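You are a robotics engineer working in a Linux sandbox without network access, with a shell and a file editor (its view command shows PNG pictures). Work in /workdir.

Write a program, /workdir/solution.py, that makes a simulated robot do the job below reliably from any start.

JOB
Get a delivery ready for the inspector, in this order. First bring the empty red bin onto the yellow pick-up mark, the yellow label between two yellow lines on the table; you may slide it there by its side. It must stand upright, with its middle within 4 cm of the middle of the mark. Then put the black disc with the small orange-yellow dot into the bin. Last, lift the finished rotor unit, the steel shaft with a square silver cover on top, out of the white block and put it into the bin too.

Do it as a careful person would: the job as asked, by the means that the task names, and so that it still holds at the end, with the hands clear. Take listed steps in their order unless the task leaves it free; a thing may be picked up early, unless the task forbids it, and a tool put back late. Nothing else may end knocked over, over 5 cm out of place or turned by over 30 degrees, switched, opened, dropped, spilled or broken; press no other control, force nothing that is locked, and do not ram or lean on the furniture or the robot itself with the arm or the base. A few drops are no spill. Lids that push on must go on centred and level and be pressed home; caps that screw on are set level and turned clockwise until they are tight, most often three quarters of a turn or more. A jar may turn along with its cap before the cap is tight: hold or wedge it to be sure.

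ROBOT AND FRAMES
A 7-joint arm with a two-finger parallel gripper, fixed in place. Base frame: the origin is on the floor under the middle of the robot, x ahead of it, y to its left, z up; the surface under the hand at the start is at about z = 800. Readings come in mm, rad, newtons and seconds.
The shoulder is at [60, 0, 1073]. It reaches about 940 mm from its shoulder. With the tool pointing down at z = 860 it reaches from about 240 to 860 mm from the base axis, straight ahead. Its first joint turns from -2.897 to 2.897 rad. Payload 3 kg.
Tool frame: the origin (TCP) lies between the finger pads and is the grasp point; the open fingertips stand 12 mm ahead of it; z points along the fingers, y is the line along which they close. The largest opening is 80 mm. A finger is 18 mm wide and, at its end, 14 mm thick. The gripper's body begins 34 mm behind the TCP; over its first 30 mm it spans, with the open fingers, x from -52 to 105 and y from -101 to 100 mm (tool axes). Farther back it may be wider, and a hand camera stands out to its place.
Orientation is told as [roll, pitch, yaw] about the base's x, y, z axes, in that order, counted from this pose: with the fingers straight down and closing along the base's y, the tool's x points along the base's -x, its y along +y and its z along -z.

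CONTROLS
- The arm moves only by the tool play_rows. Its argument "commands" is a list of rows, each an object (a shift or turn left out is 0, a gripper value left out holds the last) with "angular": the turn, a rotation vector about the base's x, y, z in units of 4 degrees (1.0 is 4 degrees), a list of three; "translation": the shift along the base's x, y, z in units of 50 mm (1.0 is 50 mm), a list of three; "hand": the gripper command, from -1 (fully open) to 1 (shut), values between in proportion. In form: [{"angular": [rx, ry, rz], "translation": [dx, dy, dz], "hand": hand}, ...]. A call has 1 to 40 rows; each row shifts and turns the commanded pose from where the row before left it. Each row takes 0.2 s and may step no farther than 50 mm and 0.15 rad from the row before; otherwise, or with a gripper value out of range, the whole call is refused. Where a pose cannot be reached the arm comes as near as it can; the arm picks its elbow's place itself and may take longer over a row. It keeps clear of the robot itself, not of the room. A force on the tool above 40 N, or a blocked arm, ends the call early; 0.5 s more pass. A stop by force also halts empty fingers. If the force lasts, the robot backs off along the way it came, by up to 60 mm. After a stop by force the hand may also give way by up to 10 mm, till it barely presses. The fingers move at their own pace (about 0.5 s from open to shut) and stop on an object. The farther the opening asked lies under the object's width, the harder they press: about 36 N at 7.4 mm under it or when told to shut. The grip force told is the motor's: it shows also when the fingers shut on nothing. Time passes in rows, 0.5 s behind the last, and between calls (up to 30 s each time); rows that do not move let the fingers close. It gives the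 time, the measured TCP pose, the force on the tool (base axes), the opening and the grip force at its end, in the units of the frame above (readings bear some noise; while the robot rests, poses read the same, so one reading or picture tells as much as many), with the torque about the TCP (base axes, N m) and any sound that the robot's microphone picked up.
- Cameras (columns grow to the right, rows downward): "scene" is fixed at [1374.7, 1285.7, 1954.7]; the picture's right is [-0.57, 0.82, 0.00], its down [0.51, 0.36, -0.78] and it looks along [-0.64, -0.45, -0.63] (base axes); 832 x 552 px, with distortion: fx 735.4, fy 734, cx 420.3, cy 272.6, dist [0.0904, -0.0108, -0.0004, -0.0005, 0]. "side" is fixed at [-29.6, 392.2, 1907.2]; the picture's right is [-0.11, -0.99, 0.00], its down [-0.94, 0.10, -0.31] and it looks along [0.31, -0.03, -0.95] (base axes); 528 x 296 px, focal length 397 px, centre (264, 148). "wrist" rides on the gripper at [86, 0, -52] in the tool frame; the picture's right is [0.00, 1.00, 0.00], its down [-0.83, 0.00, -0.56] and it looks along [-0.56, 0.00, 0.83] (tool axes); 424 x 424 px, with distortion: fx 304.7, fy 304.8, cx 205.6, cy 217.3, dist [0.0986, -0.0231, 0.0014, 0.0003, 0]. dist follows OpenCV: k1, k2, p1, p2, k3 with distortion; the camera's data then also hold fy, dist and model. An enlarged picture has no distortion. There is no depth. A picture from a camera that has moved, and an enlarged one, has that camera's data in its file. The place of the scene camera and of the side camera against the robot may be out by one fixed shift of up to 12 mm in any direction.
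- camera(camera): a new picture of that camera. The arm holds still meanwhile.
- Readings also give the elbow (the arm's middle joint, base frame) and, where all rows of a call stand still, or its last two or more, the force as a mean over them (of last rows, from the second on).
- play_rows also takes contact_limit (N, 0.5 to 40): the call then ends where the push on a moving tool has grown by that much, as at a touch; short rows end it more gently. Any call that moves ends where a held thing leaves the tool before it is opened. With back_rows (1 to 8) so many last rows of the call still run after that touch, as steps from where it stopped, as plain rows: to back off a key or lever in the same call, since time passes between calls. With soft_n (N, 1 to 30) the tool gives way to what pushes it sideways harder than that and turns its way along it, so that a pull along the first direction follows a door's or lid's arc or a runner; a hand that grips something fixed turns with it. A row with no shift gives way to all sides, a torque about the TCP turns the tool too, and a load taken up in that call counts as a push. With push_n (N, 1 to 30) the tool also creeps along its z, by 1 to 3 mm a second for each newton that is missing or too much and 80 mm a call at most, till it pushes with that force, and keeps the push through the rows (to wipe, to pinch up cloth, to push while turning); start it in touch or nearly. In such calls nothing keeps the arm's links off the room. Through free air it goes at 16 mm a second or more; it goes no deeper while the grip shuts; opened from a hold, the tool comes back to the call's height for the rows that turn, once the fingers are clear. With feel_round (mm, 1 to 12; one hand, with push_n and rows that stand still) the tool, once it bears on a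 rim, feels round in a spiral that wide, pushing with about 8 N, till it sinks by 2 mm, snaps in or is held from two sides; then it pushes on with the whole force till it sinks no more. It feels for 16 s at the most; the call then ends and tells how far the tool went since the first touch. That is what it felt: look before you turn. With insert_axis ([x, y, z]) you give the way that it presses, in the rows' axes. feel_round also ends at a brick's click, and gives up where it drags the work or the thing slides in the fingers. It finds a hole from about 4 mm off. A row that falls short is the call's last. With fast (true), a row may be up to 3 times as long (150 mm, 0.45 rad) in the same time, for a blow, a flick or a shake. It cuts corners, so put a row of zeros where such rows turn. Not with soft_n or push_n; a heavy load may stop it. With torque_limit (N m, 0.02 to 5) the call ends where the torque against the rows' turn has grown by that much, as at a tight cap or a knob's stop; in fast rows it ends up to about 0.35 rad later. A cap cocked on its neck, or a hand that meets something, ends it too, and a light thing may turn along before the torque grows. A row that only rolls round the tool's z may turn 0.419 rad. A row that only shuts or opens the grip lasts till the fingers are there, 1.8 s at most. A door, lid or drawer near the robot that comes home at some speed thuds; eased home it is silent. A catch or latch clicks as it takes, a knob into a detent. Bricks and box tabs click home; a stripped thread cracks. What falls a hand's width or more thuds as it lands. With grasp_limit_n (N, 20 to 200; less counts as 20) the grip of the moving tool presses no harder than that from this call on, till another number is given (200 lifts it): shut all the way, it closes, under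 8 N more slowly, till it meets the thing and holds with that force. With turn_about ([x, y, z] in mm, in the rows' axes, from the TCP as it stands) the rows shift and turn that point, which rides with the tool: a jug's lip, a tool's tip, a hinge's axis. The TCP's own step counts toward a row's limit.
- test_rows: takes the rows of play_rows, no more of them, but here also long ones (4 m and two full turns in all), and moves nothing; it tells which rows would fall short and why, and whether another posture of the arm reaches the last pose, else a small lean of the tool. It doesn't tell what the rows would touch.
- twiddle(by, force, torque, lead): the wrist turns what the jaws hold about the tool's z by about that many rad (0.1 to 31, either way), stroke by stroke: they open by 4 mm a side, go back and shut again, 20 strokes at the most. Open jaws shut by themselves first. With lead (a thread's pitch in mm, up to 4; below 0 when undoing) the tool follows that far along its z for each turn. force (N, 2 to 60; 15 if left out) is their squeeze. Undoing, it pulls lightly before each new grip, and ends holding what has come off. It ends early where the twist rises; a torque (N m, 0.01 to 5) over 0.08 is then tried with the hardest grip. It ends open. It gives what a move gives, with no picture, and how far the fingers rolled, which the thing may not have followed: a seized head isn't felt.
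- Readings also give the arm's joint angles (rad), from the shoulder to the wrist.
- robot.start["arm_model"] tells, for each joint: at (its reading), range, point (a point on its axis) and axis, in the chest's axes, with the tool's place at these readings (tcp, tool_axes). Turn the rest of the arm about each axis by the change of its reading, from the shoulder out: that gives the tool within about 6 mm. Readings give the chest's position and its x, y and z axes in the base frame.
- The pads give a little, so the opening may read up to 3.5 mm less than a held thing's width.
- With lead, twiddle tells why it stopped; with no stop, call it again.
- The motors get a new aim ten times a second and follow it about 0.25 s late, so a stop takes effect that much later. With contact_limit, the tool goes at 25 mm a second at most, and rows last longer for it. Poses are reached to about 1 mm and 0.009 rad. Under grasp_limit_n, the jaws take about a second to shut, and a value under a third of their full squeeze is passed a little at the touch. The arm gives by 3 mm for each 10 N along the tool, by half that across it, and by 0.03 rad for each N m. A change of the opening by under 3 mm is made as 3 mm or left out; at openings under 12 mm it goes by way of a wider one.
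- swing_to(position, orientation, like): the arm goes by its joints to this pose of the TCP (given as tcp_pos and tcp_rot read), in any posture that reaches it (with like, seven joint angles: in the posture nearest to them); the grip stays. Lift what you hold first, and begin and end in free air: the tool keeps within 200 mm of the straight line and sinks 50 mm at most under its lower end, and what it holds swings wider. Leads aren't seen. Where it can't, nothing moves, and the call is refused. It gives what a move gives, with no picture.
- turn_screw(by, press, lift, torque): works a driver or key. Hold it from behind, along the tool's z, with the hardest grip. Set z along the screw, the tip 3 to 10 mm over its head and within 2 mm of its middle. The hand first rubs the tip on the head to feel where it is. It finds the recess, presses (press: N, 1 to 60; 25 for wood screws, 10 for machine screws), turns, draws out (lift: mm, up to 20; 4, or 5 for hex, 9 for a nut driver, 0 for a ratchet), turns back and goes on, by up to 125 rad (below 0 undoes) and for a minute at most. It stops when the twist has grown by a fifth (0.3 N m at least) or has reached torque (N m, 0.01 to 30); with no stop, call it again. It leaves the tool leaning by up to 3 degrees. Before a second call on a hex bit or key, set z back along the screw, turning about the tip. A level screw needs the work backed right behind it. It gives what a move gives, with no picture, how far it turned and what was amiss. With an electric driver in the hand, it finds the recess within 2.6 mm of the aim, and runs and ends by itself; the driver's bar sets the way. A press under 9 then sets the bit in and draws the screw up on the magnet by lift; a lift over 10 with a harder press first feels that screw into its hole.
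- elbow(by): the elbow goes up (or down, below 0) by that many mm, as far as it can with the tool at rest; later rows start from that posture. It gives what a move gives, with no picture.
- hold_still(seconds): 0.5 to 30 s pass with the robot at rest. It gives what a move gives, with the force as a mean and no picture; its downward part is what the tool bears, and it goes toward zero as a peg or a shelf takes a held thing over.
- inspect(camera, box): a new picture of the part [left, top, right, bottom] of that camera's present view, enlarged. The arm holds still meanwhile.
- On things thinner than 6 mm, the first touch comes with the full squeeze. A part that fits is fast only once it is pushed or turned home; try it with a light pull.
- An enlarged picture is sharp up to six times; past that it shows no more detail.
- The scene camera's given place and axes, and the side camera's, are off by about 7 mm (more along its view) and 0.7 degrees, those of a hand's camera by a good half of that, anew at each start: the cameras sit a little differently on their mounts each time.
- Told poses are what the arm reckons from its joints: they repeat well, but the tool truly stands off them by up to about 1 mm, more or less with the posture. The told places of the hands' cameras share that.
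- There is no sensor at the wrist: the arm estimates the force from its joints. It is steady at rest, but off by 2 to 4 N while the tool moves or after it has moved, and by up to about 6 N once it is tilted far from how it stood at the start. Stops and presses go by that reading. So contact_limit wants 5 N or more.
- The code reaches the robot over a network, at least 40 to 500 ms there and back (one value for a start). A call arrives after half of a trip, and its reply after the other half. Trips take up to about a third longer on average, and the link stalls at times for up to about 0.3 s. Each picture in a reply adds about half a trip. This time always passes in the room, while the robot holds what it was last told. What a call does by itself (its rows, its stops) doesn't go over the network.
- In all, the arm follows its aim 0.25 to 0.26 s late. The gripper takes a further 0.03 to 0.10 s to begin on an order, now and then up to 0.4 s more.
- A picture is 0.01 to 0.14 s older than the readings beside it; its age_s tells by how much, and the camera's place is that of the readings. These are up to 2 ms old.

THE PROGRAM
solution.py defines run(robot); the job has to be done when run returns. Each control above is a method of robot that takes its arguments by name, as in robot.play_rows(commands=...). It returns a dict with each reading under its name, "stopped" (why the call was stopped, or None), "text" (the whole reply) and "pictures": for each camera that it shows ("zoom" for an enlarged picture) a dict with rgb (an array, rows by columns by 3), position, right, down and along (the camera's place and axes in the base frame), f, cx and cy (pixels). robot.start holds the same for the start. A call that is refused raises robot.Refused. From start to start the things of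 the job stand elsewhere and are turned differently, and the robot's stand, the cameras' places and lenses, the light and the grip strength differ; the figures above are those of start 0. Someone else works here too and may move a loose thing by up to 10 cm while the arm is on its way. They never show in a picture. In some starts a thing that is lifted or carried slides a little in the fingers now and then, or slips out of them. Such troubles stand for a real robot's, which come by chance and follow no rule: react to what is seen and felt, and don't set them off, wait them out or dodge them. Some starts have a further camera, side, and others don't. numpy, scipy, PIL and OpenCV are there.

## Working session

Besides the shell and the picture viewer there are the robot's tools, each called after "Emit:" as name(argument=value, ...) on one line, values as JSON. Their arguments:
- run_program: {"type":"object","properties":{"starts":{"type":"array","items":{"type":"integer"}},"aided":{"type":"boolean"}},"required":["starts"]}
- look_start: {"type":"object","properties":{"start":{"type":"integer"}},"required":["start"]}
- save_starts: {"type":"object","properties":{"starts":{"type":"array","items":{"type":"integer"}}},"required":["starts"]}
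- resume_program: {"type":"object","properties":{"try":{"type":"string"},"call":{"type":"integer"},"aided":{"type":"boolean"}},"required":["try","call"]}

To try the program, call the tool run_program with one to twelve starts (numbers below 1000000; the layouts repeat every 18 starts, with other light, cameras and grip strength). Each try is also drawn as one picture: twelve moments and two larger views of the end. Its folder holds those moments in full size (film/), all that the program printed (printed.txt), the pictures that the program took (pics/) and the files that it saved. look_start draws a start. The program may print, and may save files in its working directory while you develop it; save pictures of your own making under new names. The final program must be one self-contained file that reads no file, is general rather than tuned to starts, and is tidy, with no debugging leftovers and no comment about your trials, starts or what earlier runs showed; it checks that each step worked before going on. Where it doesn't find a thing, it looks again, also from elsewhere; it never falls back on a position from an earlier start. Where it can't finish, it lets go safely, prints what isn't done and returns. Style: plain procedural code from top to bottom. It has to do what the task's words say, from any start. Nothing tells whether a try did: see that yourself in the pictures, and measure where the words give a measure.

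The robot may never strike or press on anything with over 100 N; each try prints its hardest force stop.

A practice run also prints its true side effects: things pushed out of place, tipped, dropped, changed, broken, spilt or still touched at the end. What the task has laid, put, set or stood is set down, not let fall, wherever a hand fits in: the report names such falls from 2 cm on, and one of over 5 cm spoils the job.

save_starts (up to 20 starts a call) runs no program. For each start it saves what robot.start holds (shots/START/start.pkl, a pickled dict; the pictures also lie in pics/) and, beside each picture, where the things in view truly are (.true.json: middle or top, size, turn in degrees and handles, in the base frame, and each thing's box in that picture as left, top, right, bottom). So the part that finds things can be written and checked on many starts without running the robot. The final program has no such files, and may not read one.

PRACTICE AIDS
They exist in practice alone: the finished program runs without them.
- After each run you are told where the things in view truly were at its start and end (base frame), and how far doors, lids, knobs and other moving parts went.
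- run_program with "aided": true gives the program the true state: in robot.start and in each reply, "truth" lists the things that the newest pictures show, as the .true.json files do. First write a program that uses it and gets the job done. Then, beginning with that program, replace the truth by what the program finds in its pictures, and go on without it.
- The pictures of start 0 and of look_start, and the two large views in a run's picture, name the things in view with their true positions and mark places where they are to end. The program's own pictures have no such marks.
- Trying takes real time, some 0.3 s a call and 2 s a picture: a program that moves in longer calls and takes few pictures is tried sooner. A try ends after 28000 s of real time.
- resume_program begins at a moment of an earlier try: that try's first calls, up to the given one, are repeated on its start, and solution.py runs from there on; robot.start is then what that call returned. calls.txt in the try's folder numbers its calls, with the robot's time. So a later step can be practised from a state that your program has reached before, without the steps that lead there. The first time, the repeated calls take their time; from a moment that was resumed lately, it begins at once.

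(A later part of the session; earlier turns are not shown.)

View /workdir/v/m1.png

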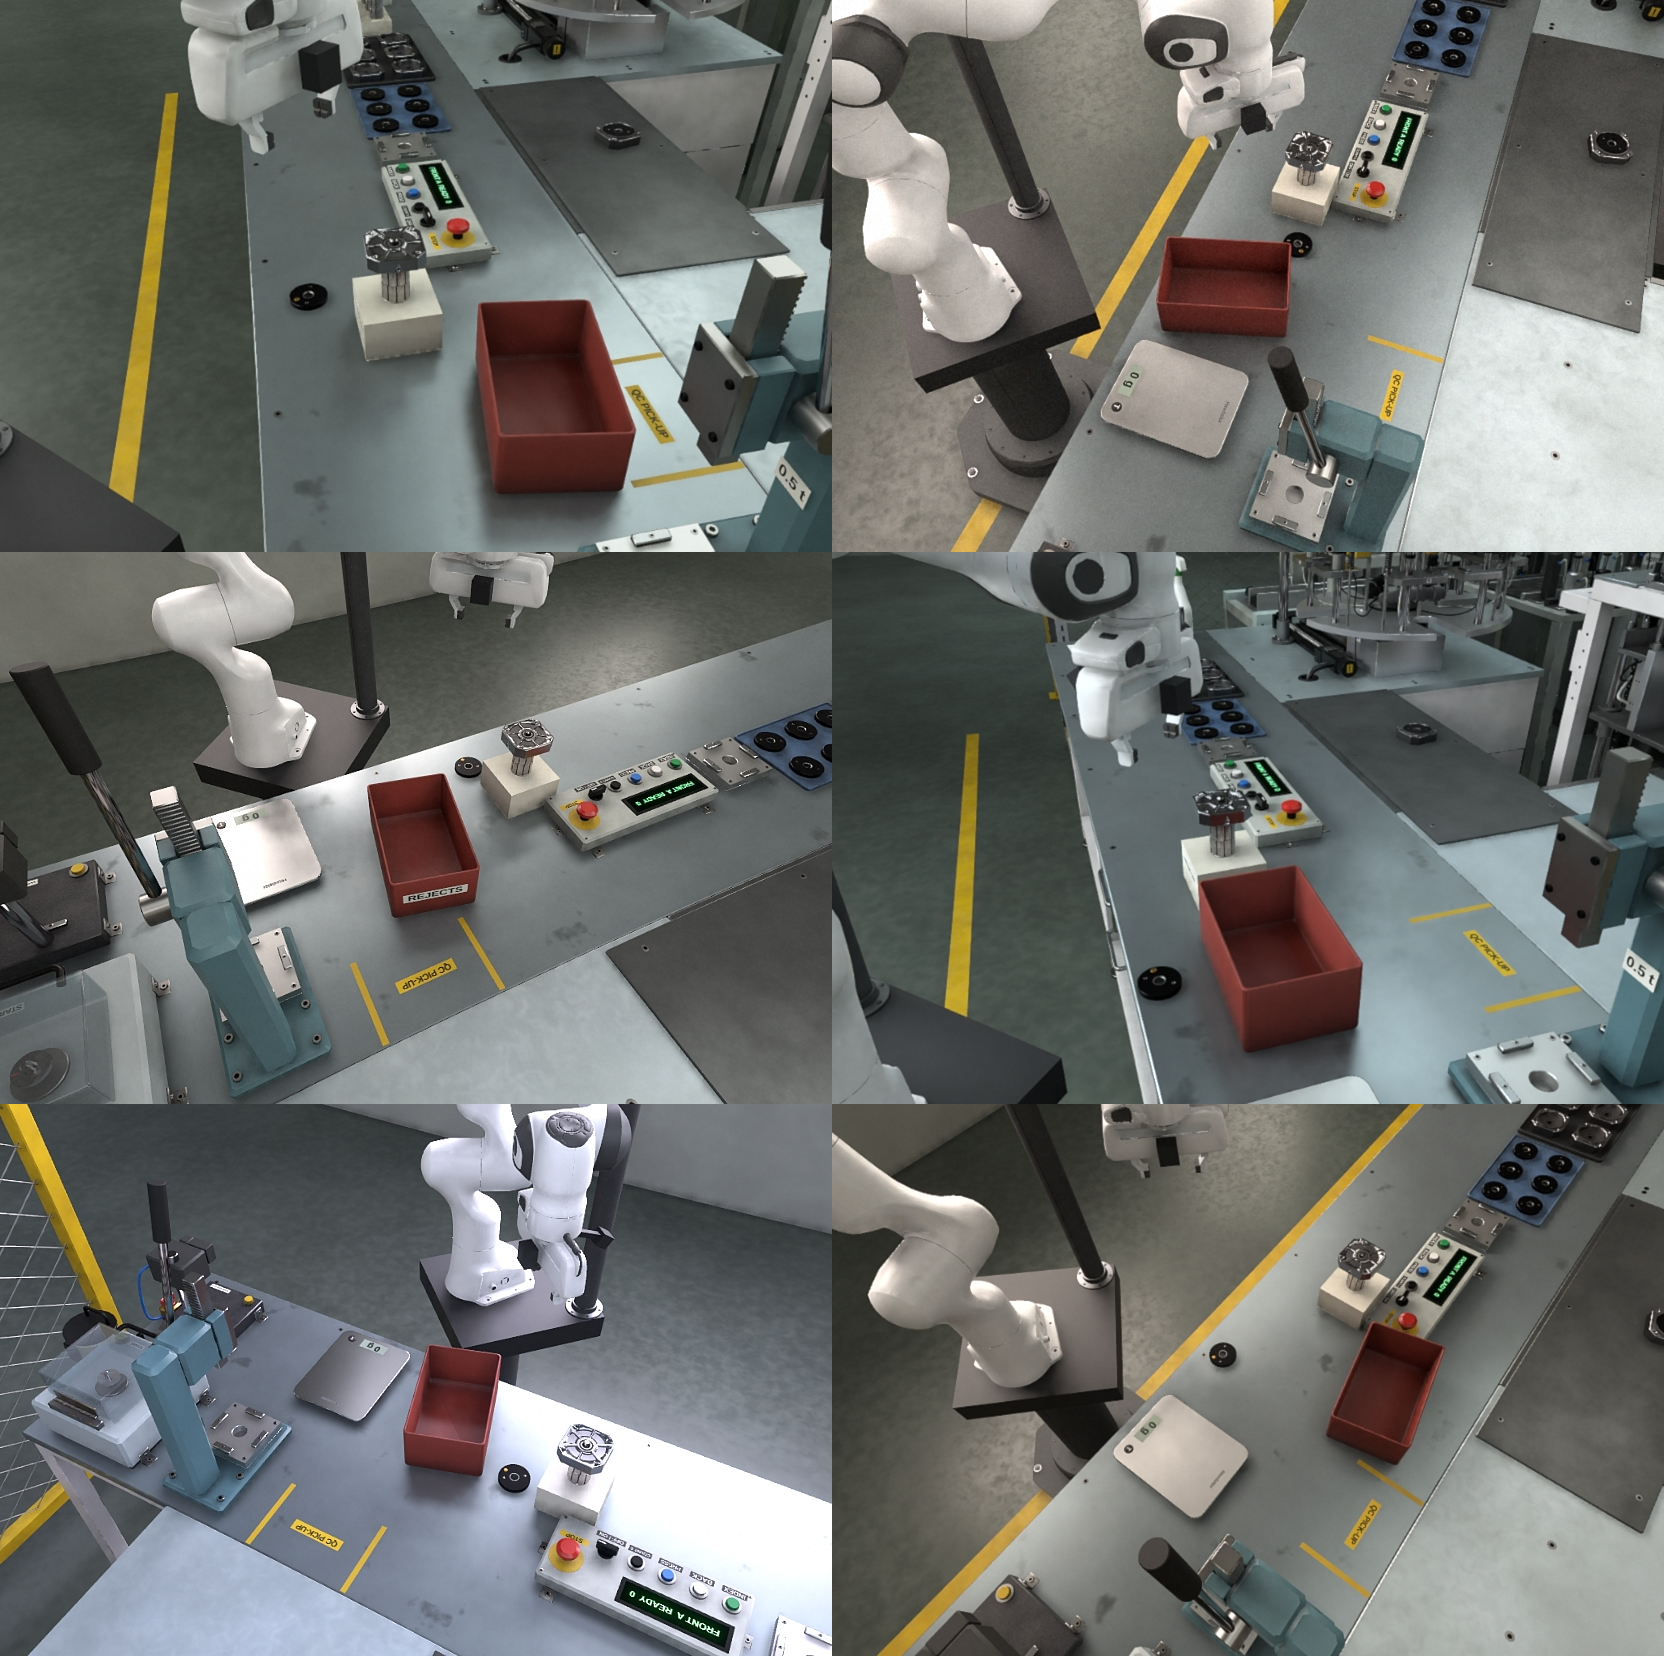

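View /workdir/v/m2.png

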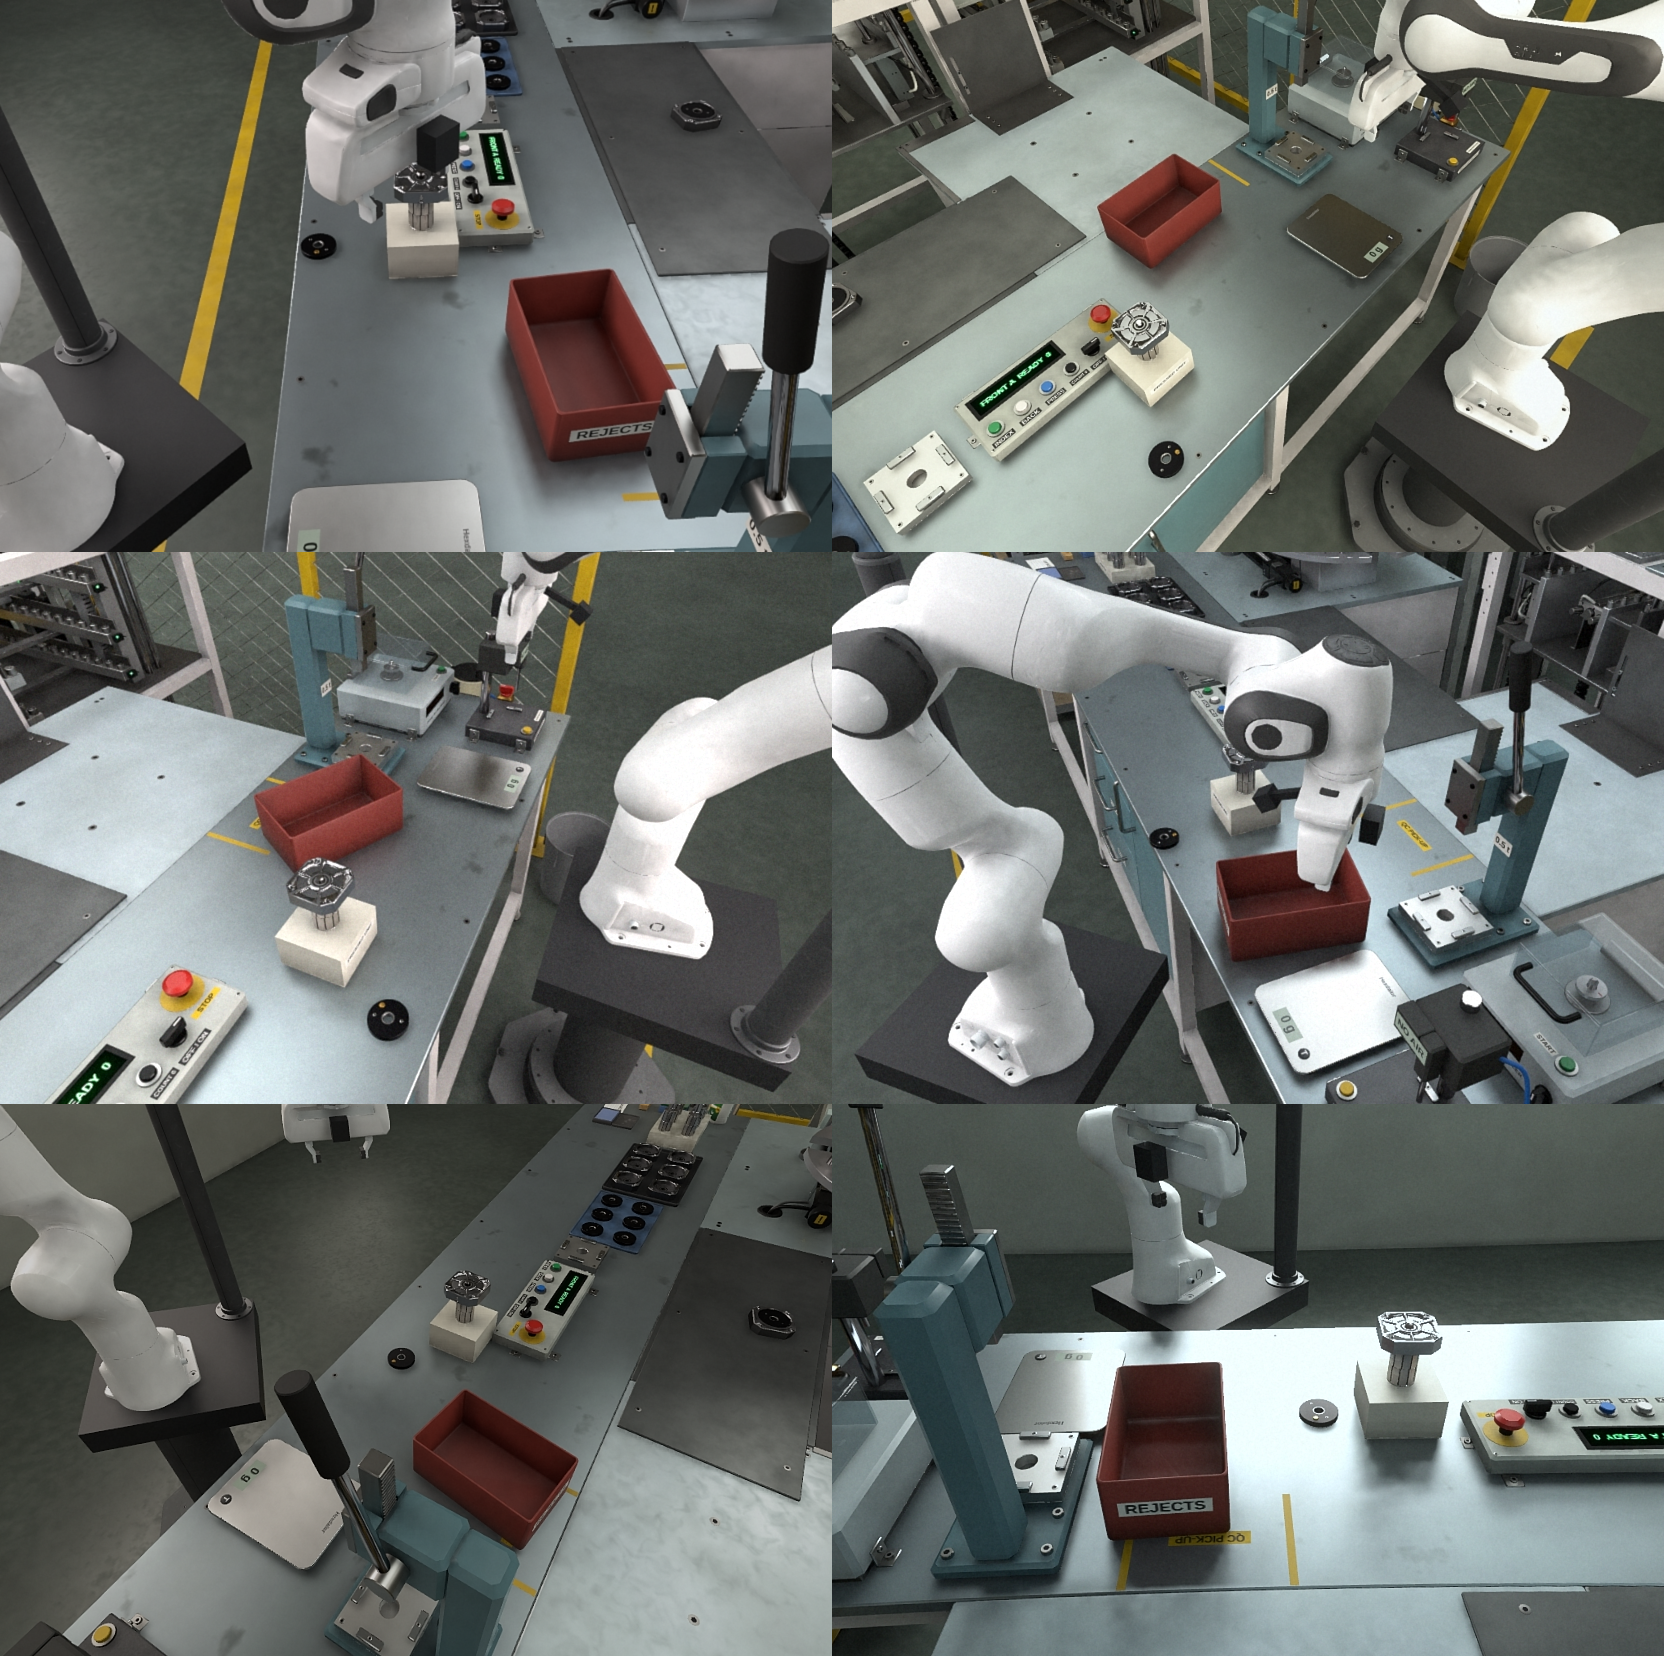

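```bash
cd /workdir; python3 -c "
from PIL import Image
W=Image.new('RGB',(528*3,296*6))
for i in range(18):
    im=Image.open(f'shots/{i}/pics/000_side.png').convert('RGB')
    W.paste(im,((i%3)*528,(i//3)*296))
W.save(f'v/side.png')
"; for i in 1 2 5 13; do cat shots/$i/pics/000_side.json; echo; cat shots/$i/pics/000_wrist.json; echo; done; grep -o '{"name": "white unit stand[^}]*}' shots/*/pics/*.true.json | head -3
```

```text
{"position": [436.7, 270.1, 1981.1], "right": [-0.4813, -0.8765, 0.0], "down": [-0.8731, 0.4794, -0.089], "along": [0.078, -0.0429, -0.996], "f": 280.6, "cx": 264.0, "cy": 148.0, "age_s": 0.085}
{"position": [307.8, 125.1, 1163.7], "right": [-0.0006, 1.0, -0.0002], "down": [0.8273, 0.0006, 0.5618], "along": [0.5618, 0.0002, -0.8273], "f": 304.7, "cx": 205.6, "cy": 217.3, "fy": 304.8, "dist": [0.0986, -0.0231, 0.0014, 0.0003, 0], "model": "radial", "age_s": 0.047}
{"position": [310.9, 308.3, 1924.8], "right": [0.9842, 0.1773, 0.0], "down": [0.1719, -0.9538, -0.2466], "along": [-0.0437, 0.2427, -0.9691], "f": 406.6, "cx": 264.0, "cy": 148.0, "age_s": 0.039}
{"position": [-59.5, 510.8, 1215.8], "right": [-0.0013, 1.0, 0.0005], "down": [0.8276, 0.0008, 0.5614], "along": [0.5614, 0.0012, -0.8276], "f": 304.7, "cx": 205.6, "cy": 217.3, "fy": 304.8, "dist": [0.0986, -0.0231, 0.0014, 0.0003, 0], "model": "radial", "age_s": 0.024}
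{"position": [519.7, 142.0, 1823.7], "right": [0.8639, 0.5036, 0.0], "down": [0.4659, -0.7993, -0.3795], "along": [-0.1911, 0.3278, -0.9252], "f": 406.6, "cx": 264.0, "cy": 148.0, "age_s": 0.078}
{"position": [308.8, 140.1, 1184.1], "right": [0.0, 1.0, 0.0013], "down": [0.8275, -0.0008, 0.5616], "along": [0.5616, 0.001, -0.8275], "f": 304.7, "cx": 205.6, "cy": 217.3, "fy": 304.8, "dist": [0.0986, -0.0231, 0.0014, 0.0003, 0], "model": "radial", "age_s": 0.031}
{"position": [247.0, 152.0, 1933.4], "right": [0.3669, -0.9303, 0.0], "down": [-0.8814, -0.3476, -0.3198], "along": [0.2975, 0.1173, -0.9475], "f": 381.0, "cx": 264.0, "cy": 148.0, "age_s": 0.115}
{"position": [300.9, -14.1, 1243.4], "right": [0.0013, 1.0, -0.0002], "down": [0.8263, -0.0009, 0.5632], "along": [0.5632, -0.0009, -0.8263], "f": 304.7, "cx": 205.6, "cy": 217.3, "fy": 304.8, "dist": [0.0986, -0.0231, 0.0014, 0.0003, 0], "model": "radial", "age_s": 0.122}
shots/1/pics/000_scene.true.json:{"name": "white unit stand", "centre": [527.0, 424.0, 834.0], "size": [110.0, 110.0, 68.0], "yaw": -90.0, "tilt": 0, "foot_top_z": [800.0, 868.0], "box": [516, 281, 580, 341]}
shots/1/pics/000_side.true.json:{"name": "white unit stand", "centre": [527.0, 424.0, 834.0], "size": [110.0, 110.0, 68.0], "yaw": -90.0, "tilt": 0, "foot_top_z": [800.0, 868.0], "box": [200, 153, 239, 191]}
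shots/1/pics/000_wrist.true.json:{"name": "white unit stand", "centre": [527.0, 424.0, 834.0], "size": [110.0, 110.0, 68.0], "yaw": -90.0, "tilt": 0, "foot_top_z": [800.0, 868.0], "box": [373, 162, 425, 264]}
```

View /workdir/v/side.png

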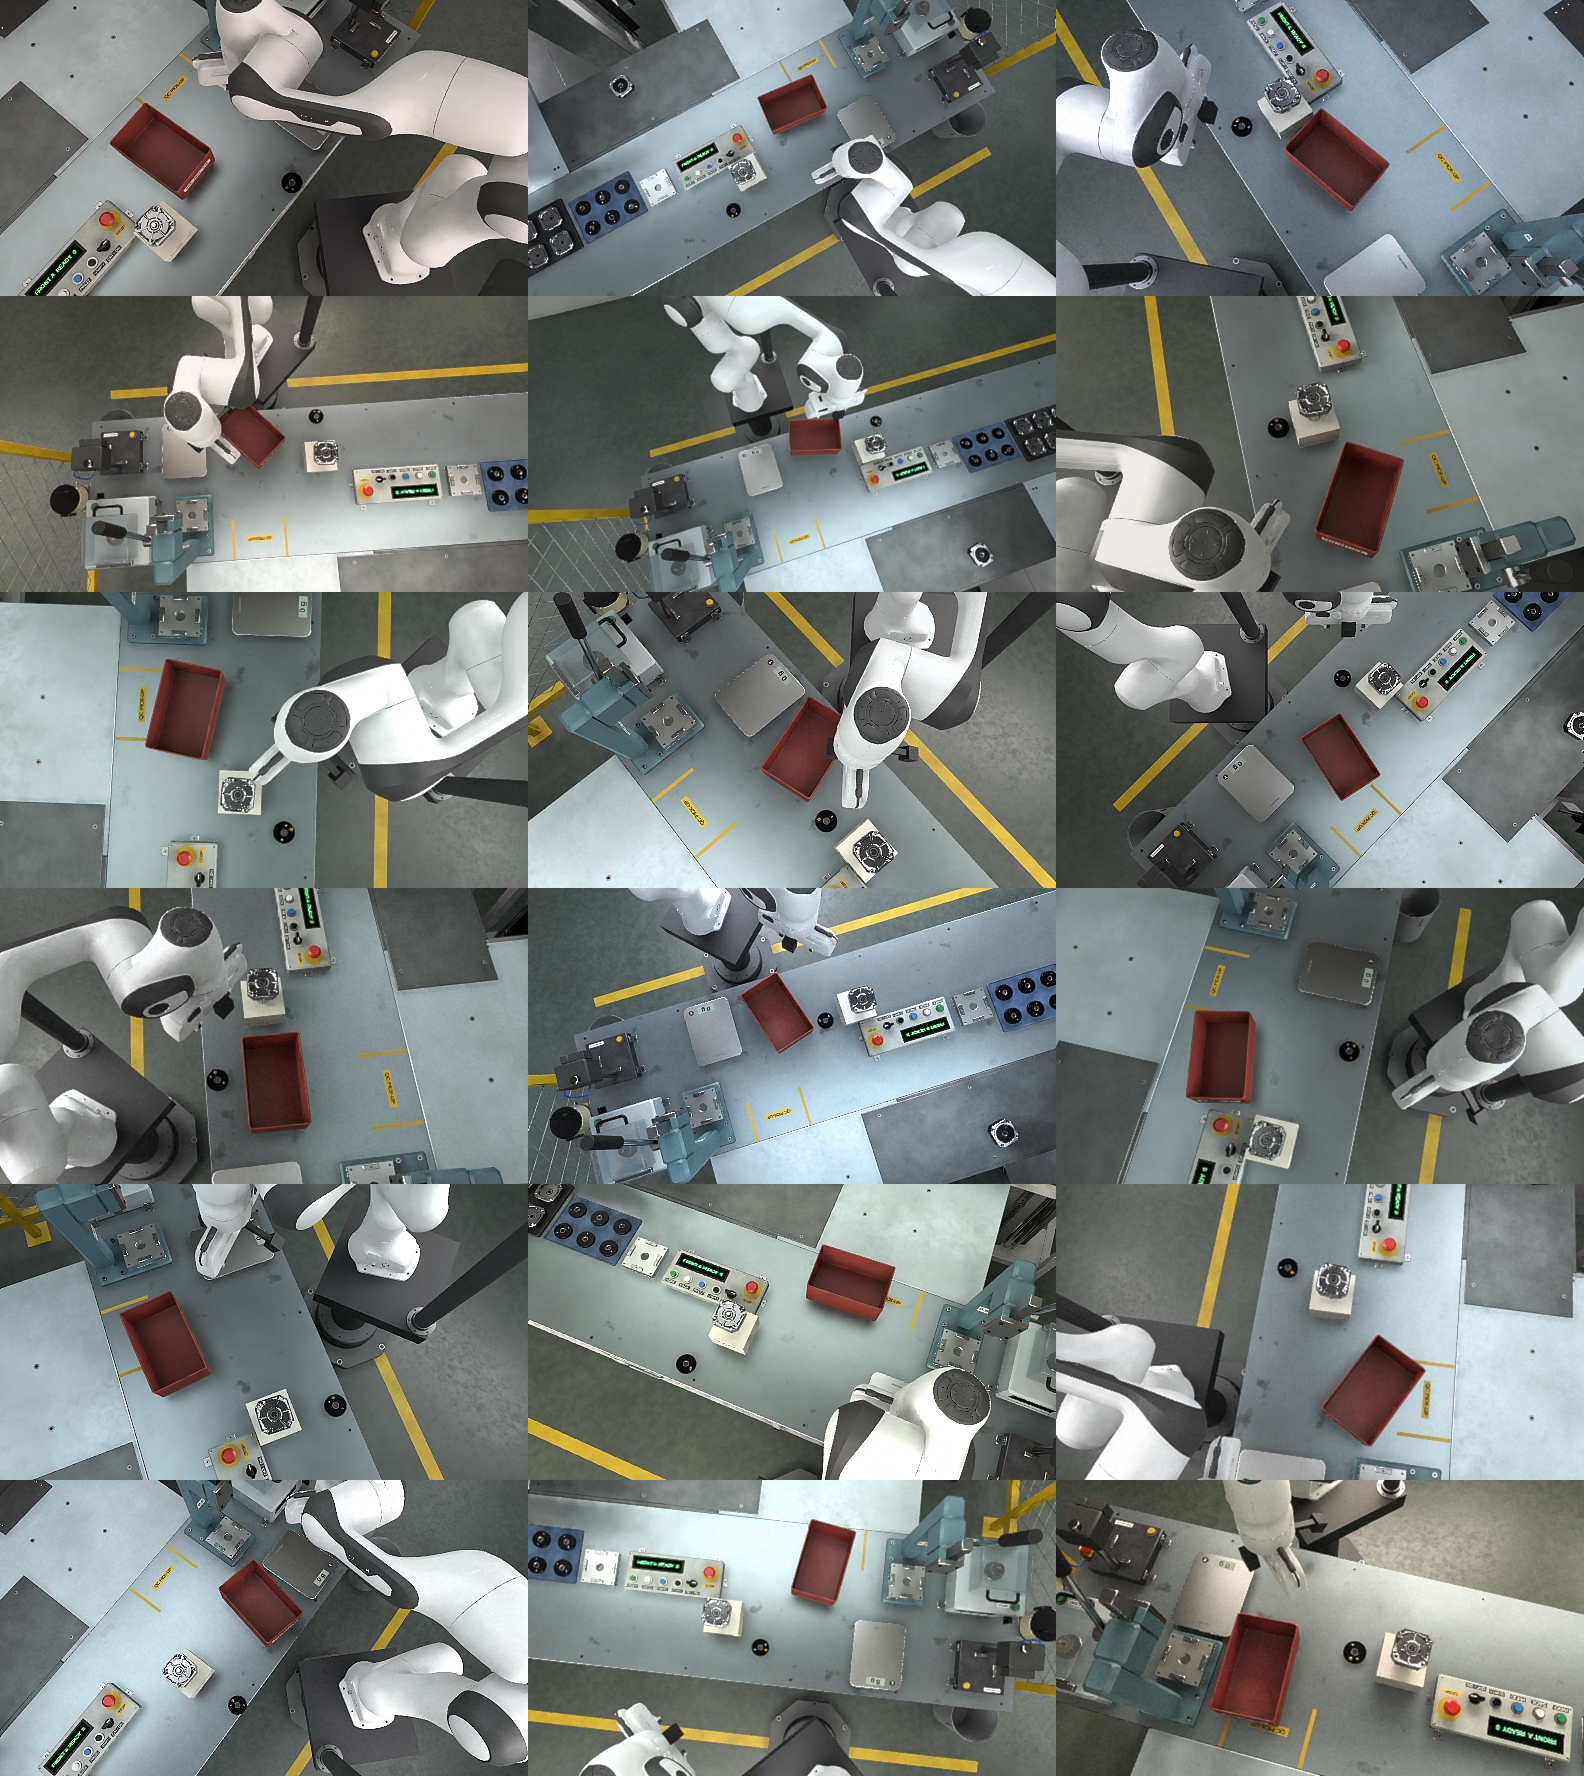

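```bash
cd /workdir; cat > lib.py <<'E'
import numpy as np, cv2
from scipy.spatial.transform import Rotation as Rot
from PIL import Image
R0=np.diag([-1.,1.,-1.])
def pose(r): return np.array(r['tcp_pos'],float), Rot.from_euler('xyz',r['tcp_rot']).as_matrix()@R0
def Rz(a): return Rot.from_euler('z',a).as_matrix()
def Ry(a): return Rot.from_euler('y',a).as_matrix()
def Rx(a): return Rot.from_euler('x',a).as_matrix()
def rows_to(p0,Ra,p1,Rb,hand=None,step=40,astep=0.13):
    rv=Rot.from_matrix(Rb@Ra.T).as_rotvec(); d=np.array(p1)-p0
    n=max(1,int(np.ceil(max(np.linalg.norm(d)/step,np.linalg.norm(rv)/astep))))
    row={'translation':(d/n/50).tolist(),'angular':(rv/n/np.radians(4)).tolist()}
    if hand is not None: row['hand']=hand
    return [dict(row) for _ in range(n)]
S={}
def go(robot,p,R,hand=None,step=40,**kw):
    p0,Ra=pose(S['r'])
    rows=rows_to(p0,Ra,p,R,hand,step)
    for i in range(0,len(rows),40):
        r=robot.play_rows(commands=rows[i:i+40],**kw); S['r']=r
        if r['stopped']: break
    q,Q=pose(r)
    print('go',np.round(p,1),'->',q,'aerr',np.degrees(np.linalg.norm(Rot.from_matrix(Q@R.T).as_rotvec())).round(2),'F',r['wrist_force'],'gap',r['finger_gap'],r['stopped'],'pics',list(r.get('pictures',{})))
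    return r
def proj(c,P):
    P=np.atleast_2d(P)-c['position']
    x=P@c['right']; y=P@c['down']; z=P@c['along']
    x=x/z; y=y/z
    if 'dist' in c:
        k1,k2,p1,p2,k3=c['dist']; r2=x*x+y*y; s=1+k1*r2+k2*r2*r2+k3*r2**3
        x,y=x*s+2*p1*x*y+p2*(r2+2*x*x), y*s+p1*(r2+2*y*y)+2*p2*x*y
    return np.stack([c['f']*x+c['cx'],c.get('fy',c['f'])*y+c['cy']],-1)
def truth(r): return {t['name']:t for t in (r['truth']['things'] if isinstance(r['truth'],dict) else r['truth'])}
E
cat > body.py <<'E'
def run(robot):
    S['r']=robot.start
    T=truth(robot.start); print(list(T))
    u=np.array(T['pressed rotor unit']['centre']); d=np.array(T['test disc']['centre'])
    c=robot.start['pictures']['scene']
    def zoom(cam,c,P,h):
        x,y=proj(c,P)[0]
        H,W=c['rgb'].shape[:2]
        r=robot.inspect(camera=cam,box=[int(max(0,x-h)),int(max(0,y-h)),int(min(W,x+h)),int(min(H,y+h))])
        print(r['text'],{k:(v if k!='rgb' else v.shape) for k,v in r['pictures']['zoom'].items()})
    zoom('scene',c,u,80)
    yaw=np.radians(45)
    R=Rz(yaw)@R0
    # camera straight down
    Rd=R@Ry(np.arcsin(0.56))
    def over(P,h,Rd):
        return np.array([P[0],P[1],h])-Rd@np.array([86,0,-52.])
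    r=go(robot,over(u,1150,Rd),Rd); print(r['text'])
    r=robot.camera(camera='wrist'); c2=r['pictures']['wrist']; print(c2['along'])
    zoom('wrist',c2,u+[0,0,60],110)
    r=go(robot,over(d,1150,Rd),Rd)
    c2=robot.camera(camera='wrist')['pictures']['wrist']
    zoom('wrist',c2,d,50)
    # hand for the scene camera
    b=np.array(T['red bin']['centre'])
    P=np.array([u[0]+130,u[1]-100,1010])
    v=c['position']-P; a=np.arctan2(v[1],v[0])
    for da in (np.pi/2,0):
        r=go(robot,P,Rz(a+da-np.pi/2*(da>0)*2)@R0)
        zoom('scene',c,P+[0,0,70],150)
E
cat lib.py body.py > solution.py
```

```text
(no output)
```

Emit:
run_program(starts=[17], aided=true)

```text
start 17: the program ran to its end; ended at 17 s after 11 calls; force stops 0; side effects: none; picture: runs/002_start17/film.png
truly, at the start (base frame, mm): red bin middle [465.0, 515.0, 850.0], turned 138.0 degrees; yellow pick-up mark top [511.0, 638.0, 800.0], turned -45.0 degrees; test disc middle [233.0, 585.0, 806.0], turned 26.0 degrees; pressed rotor unit middle [154.0, 670.0, 886.0], turned -45.0 degrees; arbor press ram middle [608.0, 396.0, 1123.0], slid to 0.0 (shut 0.0, open 39.0); arbor press lever middle [644.0, 368.0, 1228.0], turned to -0.0 degrees (shut 0.0, open 90.0); back cover of the pressed unit middle [154.0, 670.0, 949.0], turned to 0.0 degrees (shut 0.0, open 360.0); bench scale middle [471.0, 259.0, 809.0], turned -45.0 degrees; bench scale tare button middle [449.0, 159.0, 819.0], slid to -0.0 (shut 0.0, open 2.0); white unit stand middle [154.0, 670.0, 834.0], turned -45.0 degrees
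truly, at the end (base frame, mm): red bin middle [465.0, 515.0, 850.0], turned 138.0 degrees; yellow pick-up mark top [511.0, 638.0, 800.0], turned -45.0 degrees; test disc middle [233.0, 585.0, 806.0], turned 26.0 degrees; pressed rotor unit middle [154.0, 670.0, 886.0], turned -45.0 degrees; back cover of the pressed unit middle [154.0, 670.0, 949.0], turned to 0.0 degrees (shut 0.0, open 360.0); white unit stand middle [154.0, 670.0, 834.0], turned -45.0 degrees; red emergency stop middle [120.0, 820.0, 858.0], slid to 0.0 (shut 0.0, open 8.0); arbor press ram middle [608.0, 396.0, 1123.0], slid to 0.0 (shut 0.0, open 39.0); press power switch middle [54.0, 832.0, 844.0], turned to 90.0 degrees (shut 0.0, open 90.0); bench scale middle [471.0, 259.0, 809.0], turned -45.0 degrees; counter reset button middle [16.0, 864.0, 839.0], slid to -0.0 (shut 0.0, open 4.0)
truly, parts that move: arbor press ram slides from 0 (shut) to 39 (open) mm: 0 at the start, 0 to 0 on the way, 0 at the end; arbor press lever turns from 0 (shut) to 90 (open) degrees: -0 at the start, -0 to -0 on the way, -0 at the end; back cover of the pressed unit turns from 0 (shut) to 360 (open) degrees: 0 at the start, 0 to 0 on the way, 0 at the end; bench scale tare button slides from 0 (shut) to 2 (open) mm: -0 at the start, -0 to -0 on the way, -0 at the end; red emergency stop slides from 0 (shut) to 8 (open) mm: 0 at the start, 0 to 0 on the way, 0 at the end; press power switch turns from 0 (shut) to 90 (open) degrees: 90 at the start, 90 to 90 on the way, 90 at the end; counter reset button slides from 0 (shut) to 4 (open) mm: -0 at the start, -0 to -0 on the way, -0 at the end; press button slides from 0 (shut) to 4 (open) mm: -0 at the start, -0 to -0 on the way, -0 at the end
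 it has an f, cx and cy of its own {'position': array([ 853.5, 1041.4, 1416.1]), 'right': array([-0.6855,  0.728 ,  0.    ]), 'down': array([ 0.4214,  0.3968, -0.8154]), 'along': array([-0.5937, -0.559 , -0.5788]), 'f': 2167.5, 'cx': -67.5, 'cy': 301.1, 'age_s': 0.105, 'rgb': (550, 832, 3)}
go [ 183.8  699.8 1058.8] -> [ 203.3  665.9 1065.9] aerr 6.91 F [2.7, -0.5, 0.9] gap 80.0 None pics []
clock: 3.2
tcp_pos: [203.3, 665.9, 1065.9]
tcp_rot: [-0.028, 0.522, 0.677]
wrist_force: [2.7, -0.5, 0.9]
ft_torque: [0.03, 0.24, -0.05]
finger_gap: 80.0
finger_force: 0.0
joint angles: [1.183, 0.967, 0.232, 0.583, 0.119, 2.033, 0.705]
elbow: [157.8, 290.1, 1185.9]
out of reach, approached as far as the arm can: row 8 (row 8: the arm is stretched; short by 5.0 mm and 0.017 rad)
joints allow a turn about the tool's z of: [1.396, -4.363]
chest position: [0.1, 0.2, 1073.0]
chest axes: [[1.0, 0.0001, 0.0], [-0.0001, 1.0, -0.0001], [0.0, 0.0001, 1.0]]
[ 0.0713  0.0292 -0.997 ]
1.96 times; it has an f, cx and cy of its own {'position': array([ 165.3,  635.9, 1154.3]), 'right': array([-0.6369,  0.7706, -0.0231]), 'down': array([0.7676, 0.6366, 0.0739]), 'along': array([ 0.0716,  0.0293, -0.997 ]), 'f': 596.0, 'cx': 107.5, 'cy': 220.3, 'age_s': 0.037, 'rgb': (424, 424, 3)}
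go [ 262.8  614.8 1058.8] -> [ 262.2  614.8 1059.8] aerr 0.26 F [2.8, -1.1, 1.5] gap 80.0 None pics []
4.25 times; it has an f, cx and cy of its own {'position': array([ 233. ,  585. , 1150.9]), 'right': array([-7.049e-01,  7.093e-01, -4.000e-04]), 'down': array([7.093e-01, 7.049e-01, 4.000e-04]), 'along': array([ 5.e-04, -0.e+00, -1.e+00]), 'f': 1294.7, 'cx': 214.5, 'cy': 213.3, 'age_s': 0.048, 'rgb': (424, 424, 3)}
go [ 284.  570. 1010.] -> [ 284.6  570.1 1009. ] aerr 0.12 F [-0.1, 0.5, -0.1] gap 80.0 None pics []
1.86 times; it has an f, cx and cy of its own {'position': array([ 853.5, 1041.4, 1416.1]), 'right': array([-0.6855,  0.728 ,  0.    ]), 'down': array([ 0.4214,  0.3968, -0.8154]), 'along': array([-0.5937, -0.559 , -0.5788]), 'f': 1170.8, 'cx': 348.6, 'cy': 497.3, 'age_s': 0.06, 'rgb': (550, 832, 3)}
go [ 284.  570. 1010.] -> [ 285.1  569.6 1009.9] aerr 0.26 F [-0.7, -0.4, 0.3] gap 80.0 None pics []
1.86 times; it has an f, cx and cy of its own {'position': array([ 853.5, 1041.4, 1416.1]), 'right': array([-0.6855,  0.728 ,  0.    ]), 'down': array([ 0.4214,  0.3968, -0.8154]), 'along': array([-0.5937, -0.559 , -0.5788]), 'f': 1170.8, 'cx': 348.6, 'cy': 497.3, 'age_s': 0.071, 'rgb': (550, 832, 3)}
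```

```bash
cd /workdir; ls runs/002_start17 runs/002_start17/pics; cat runs/002_start17/calls.txt; cat > mont.py <<'E'
import sys
from PIL import Image
out=sys.argv[1]; cols=int(sys.argv[2]); sc=float(sys.argv[3]); ims=[Image.open(f).convert('RGB') for f in sys.argv[4:]]
ims=[i.resize((int(i.width*sc),int(i.height*sc)),Image.LANCZOS) for i in ims]
w=max(i.width for i in ims); h=max(i.height for i in ims)
W=Image.new('RGB',(w*cols,h*((len(ims)+cols-1)//cols)))
for k,i in enumerate(ims): W.paste(i,((k%cols)*w,(k//cols)*h))
W.save(out)
E
python3 mont.py v/a.png 2 1 runs/002_start17/pics/*zoom*.png
```

```text
runs/002_start17:
calls.txt
film
film.png
pics
printed.txt
solution.py

runs/002_start17/pics:
000_scene.json
000_scene.png
000_side.json
000_side.png
000_wrist.json
000_wrist.png
001_zoom.json
001_zoom.png
003_wrist.json
003_wrist.png
004_zoom.json
004_zoom.png
007_wrist.json
007_wrist.png
008_zoom.json
008_zoom.png
010_zoom.json
010_zoom.png
013_zoom.json
013_zoom.png
1 0.2 s inspect
2 3.2 s play_rows
3 3.6 s camera
4 4.2 s inspect
5 6.4 s play_rows
6 6.8 s camera
7 7.4 s inspect
8 11.3 s play_rows
9 11.7 s inspect
10 16.1 s play_rows
11 16.5 s inspect
```

View /workdir/v/a.png

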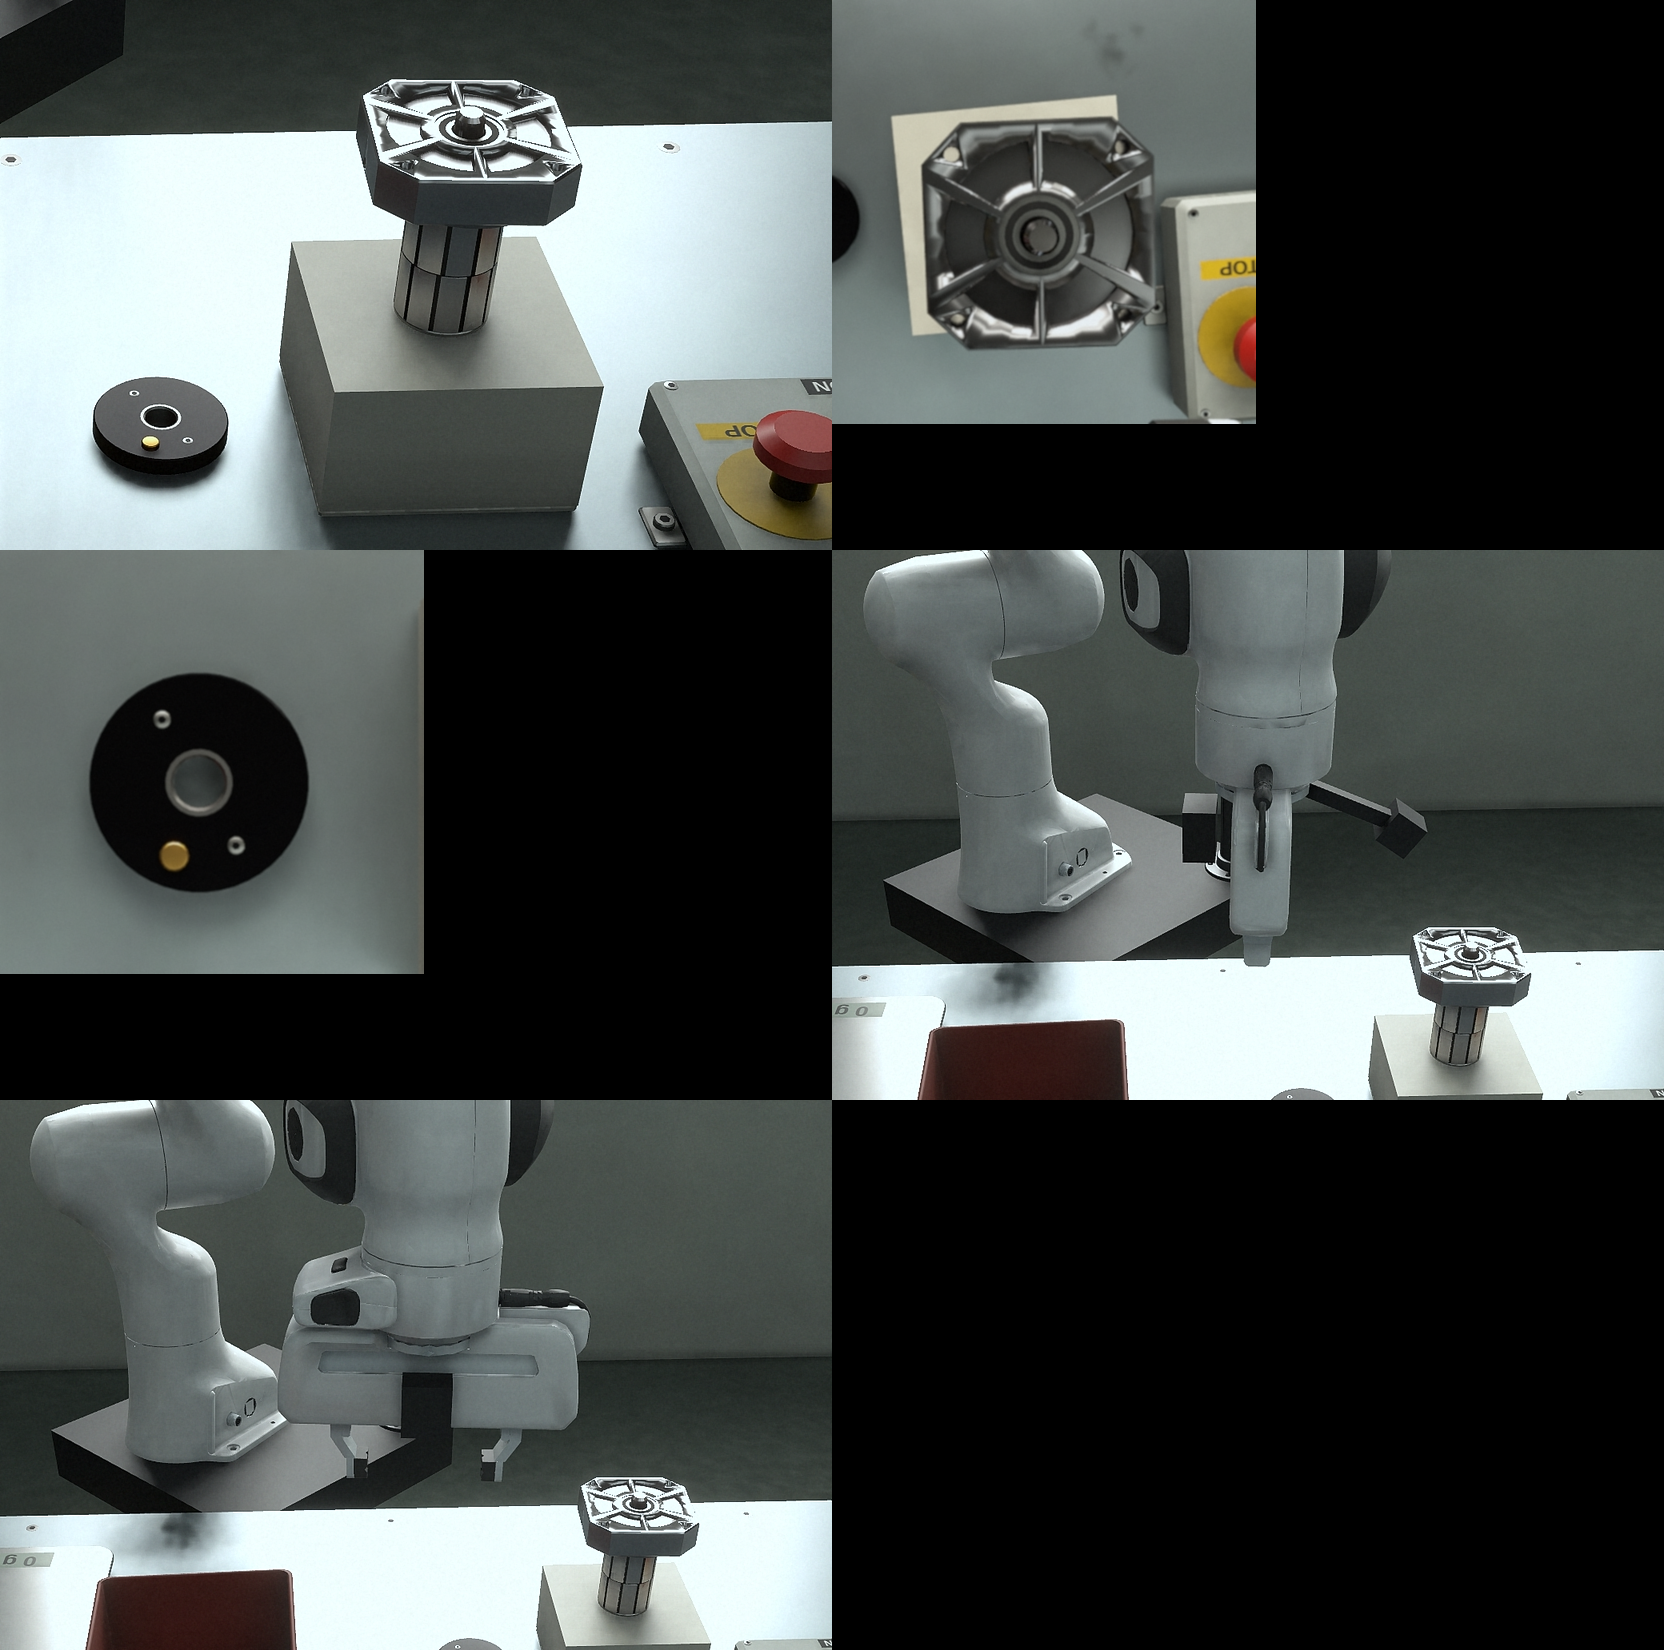

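```bash
cd /workdir; cat > body.py <<'E'
def run(robot):
    S['r']=robot.start
    T=truth(robot.start); print(list(T))
    u=np.array(T['pressed rotor unit']['centre'])
    c=robot.start['pictures']['scene']
    def zoom(cam,c,P,h):
        x,y=proj(c,P)[0]
        H,W=c['rgb'].shape[:2]
        r=robot.inspect(camera=cam,box=[int(max(0,x-h)),int(max(0,y-h)),int(min(W,x+h)),int(min(H,y+h))])
    yaw=np.radians(45)
    R=Rz(yaw+np.pi)@R0   # camera on the far side
    def over(P,h,Rd):
        return np.array([P[0],P[1],h])-Rd@np.array([86,0,-52.])
    go(robot,[300,400,1120],Rz(np.radians(-45))@R0)
    R=Rz(yaw-np.pi)@R0
    r=go(robot,[250,450,1120],R); print(r['text'])
    Rd=R@Ry(np.arcsin(0.56))
    for h in (1200,1110):
        r=go(robot,over(u,h,Rd),Rd); print(r['joint angles'])
        c2=robot.camera(camera='wrist')['pictures']['wrist']
        zoom('wrist',c2,u+[0,0,60],100)
    # level side view of the unit
    e=np.array([np.cos(yaw),np.sin(yaw),0])
    R=Rz(yaw)@R0
    go(robot,[250,450,1120],Rz(np.radians(-45))@R0)
    go(robot,u-e*200+[0,0,200],R)
    Rd=R@Ry(np.radians(-45))
    cam=u-e*230; cam[2]=915
    r=go(robot,cam-Rd@np.array([86,0,-52.]),Rd); print(r['text'])
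    c2=robot.camera(camera='wrist')['pictures']['wrist']
    zoom('wrist',c2,u+[0,0,30],90)
    # hand seen from the side by the scene camera
    P=np.array([420,520,1120.])
    go(robot,u-e*200+[0,0,250],R)
    v=c['position']-(P+[0,0,50]); v/=np.linalg.norm(v)
    x=np.cross(v,[0,0,1.]); x/=np.linalg.norm(x)
    for y in (v,):
        for sx in (1,):
            z=np.cross(sx*x,y); 
            if z[2]>0: y=-y; z=-z
            R=np.stack([sx*x,y,z],1)
            r=go(robot,P,R); zoom('scene',c,P+[0,0,60],150)
E
cat lib.py body.py > solution.py
```

```text
(no output)
```

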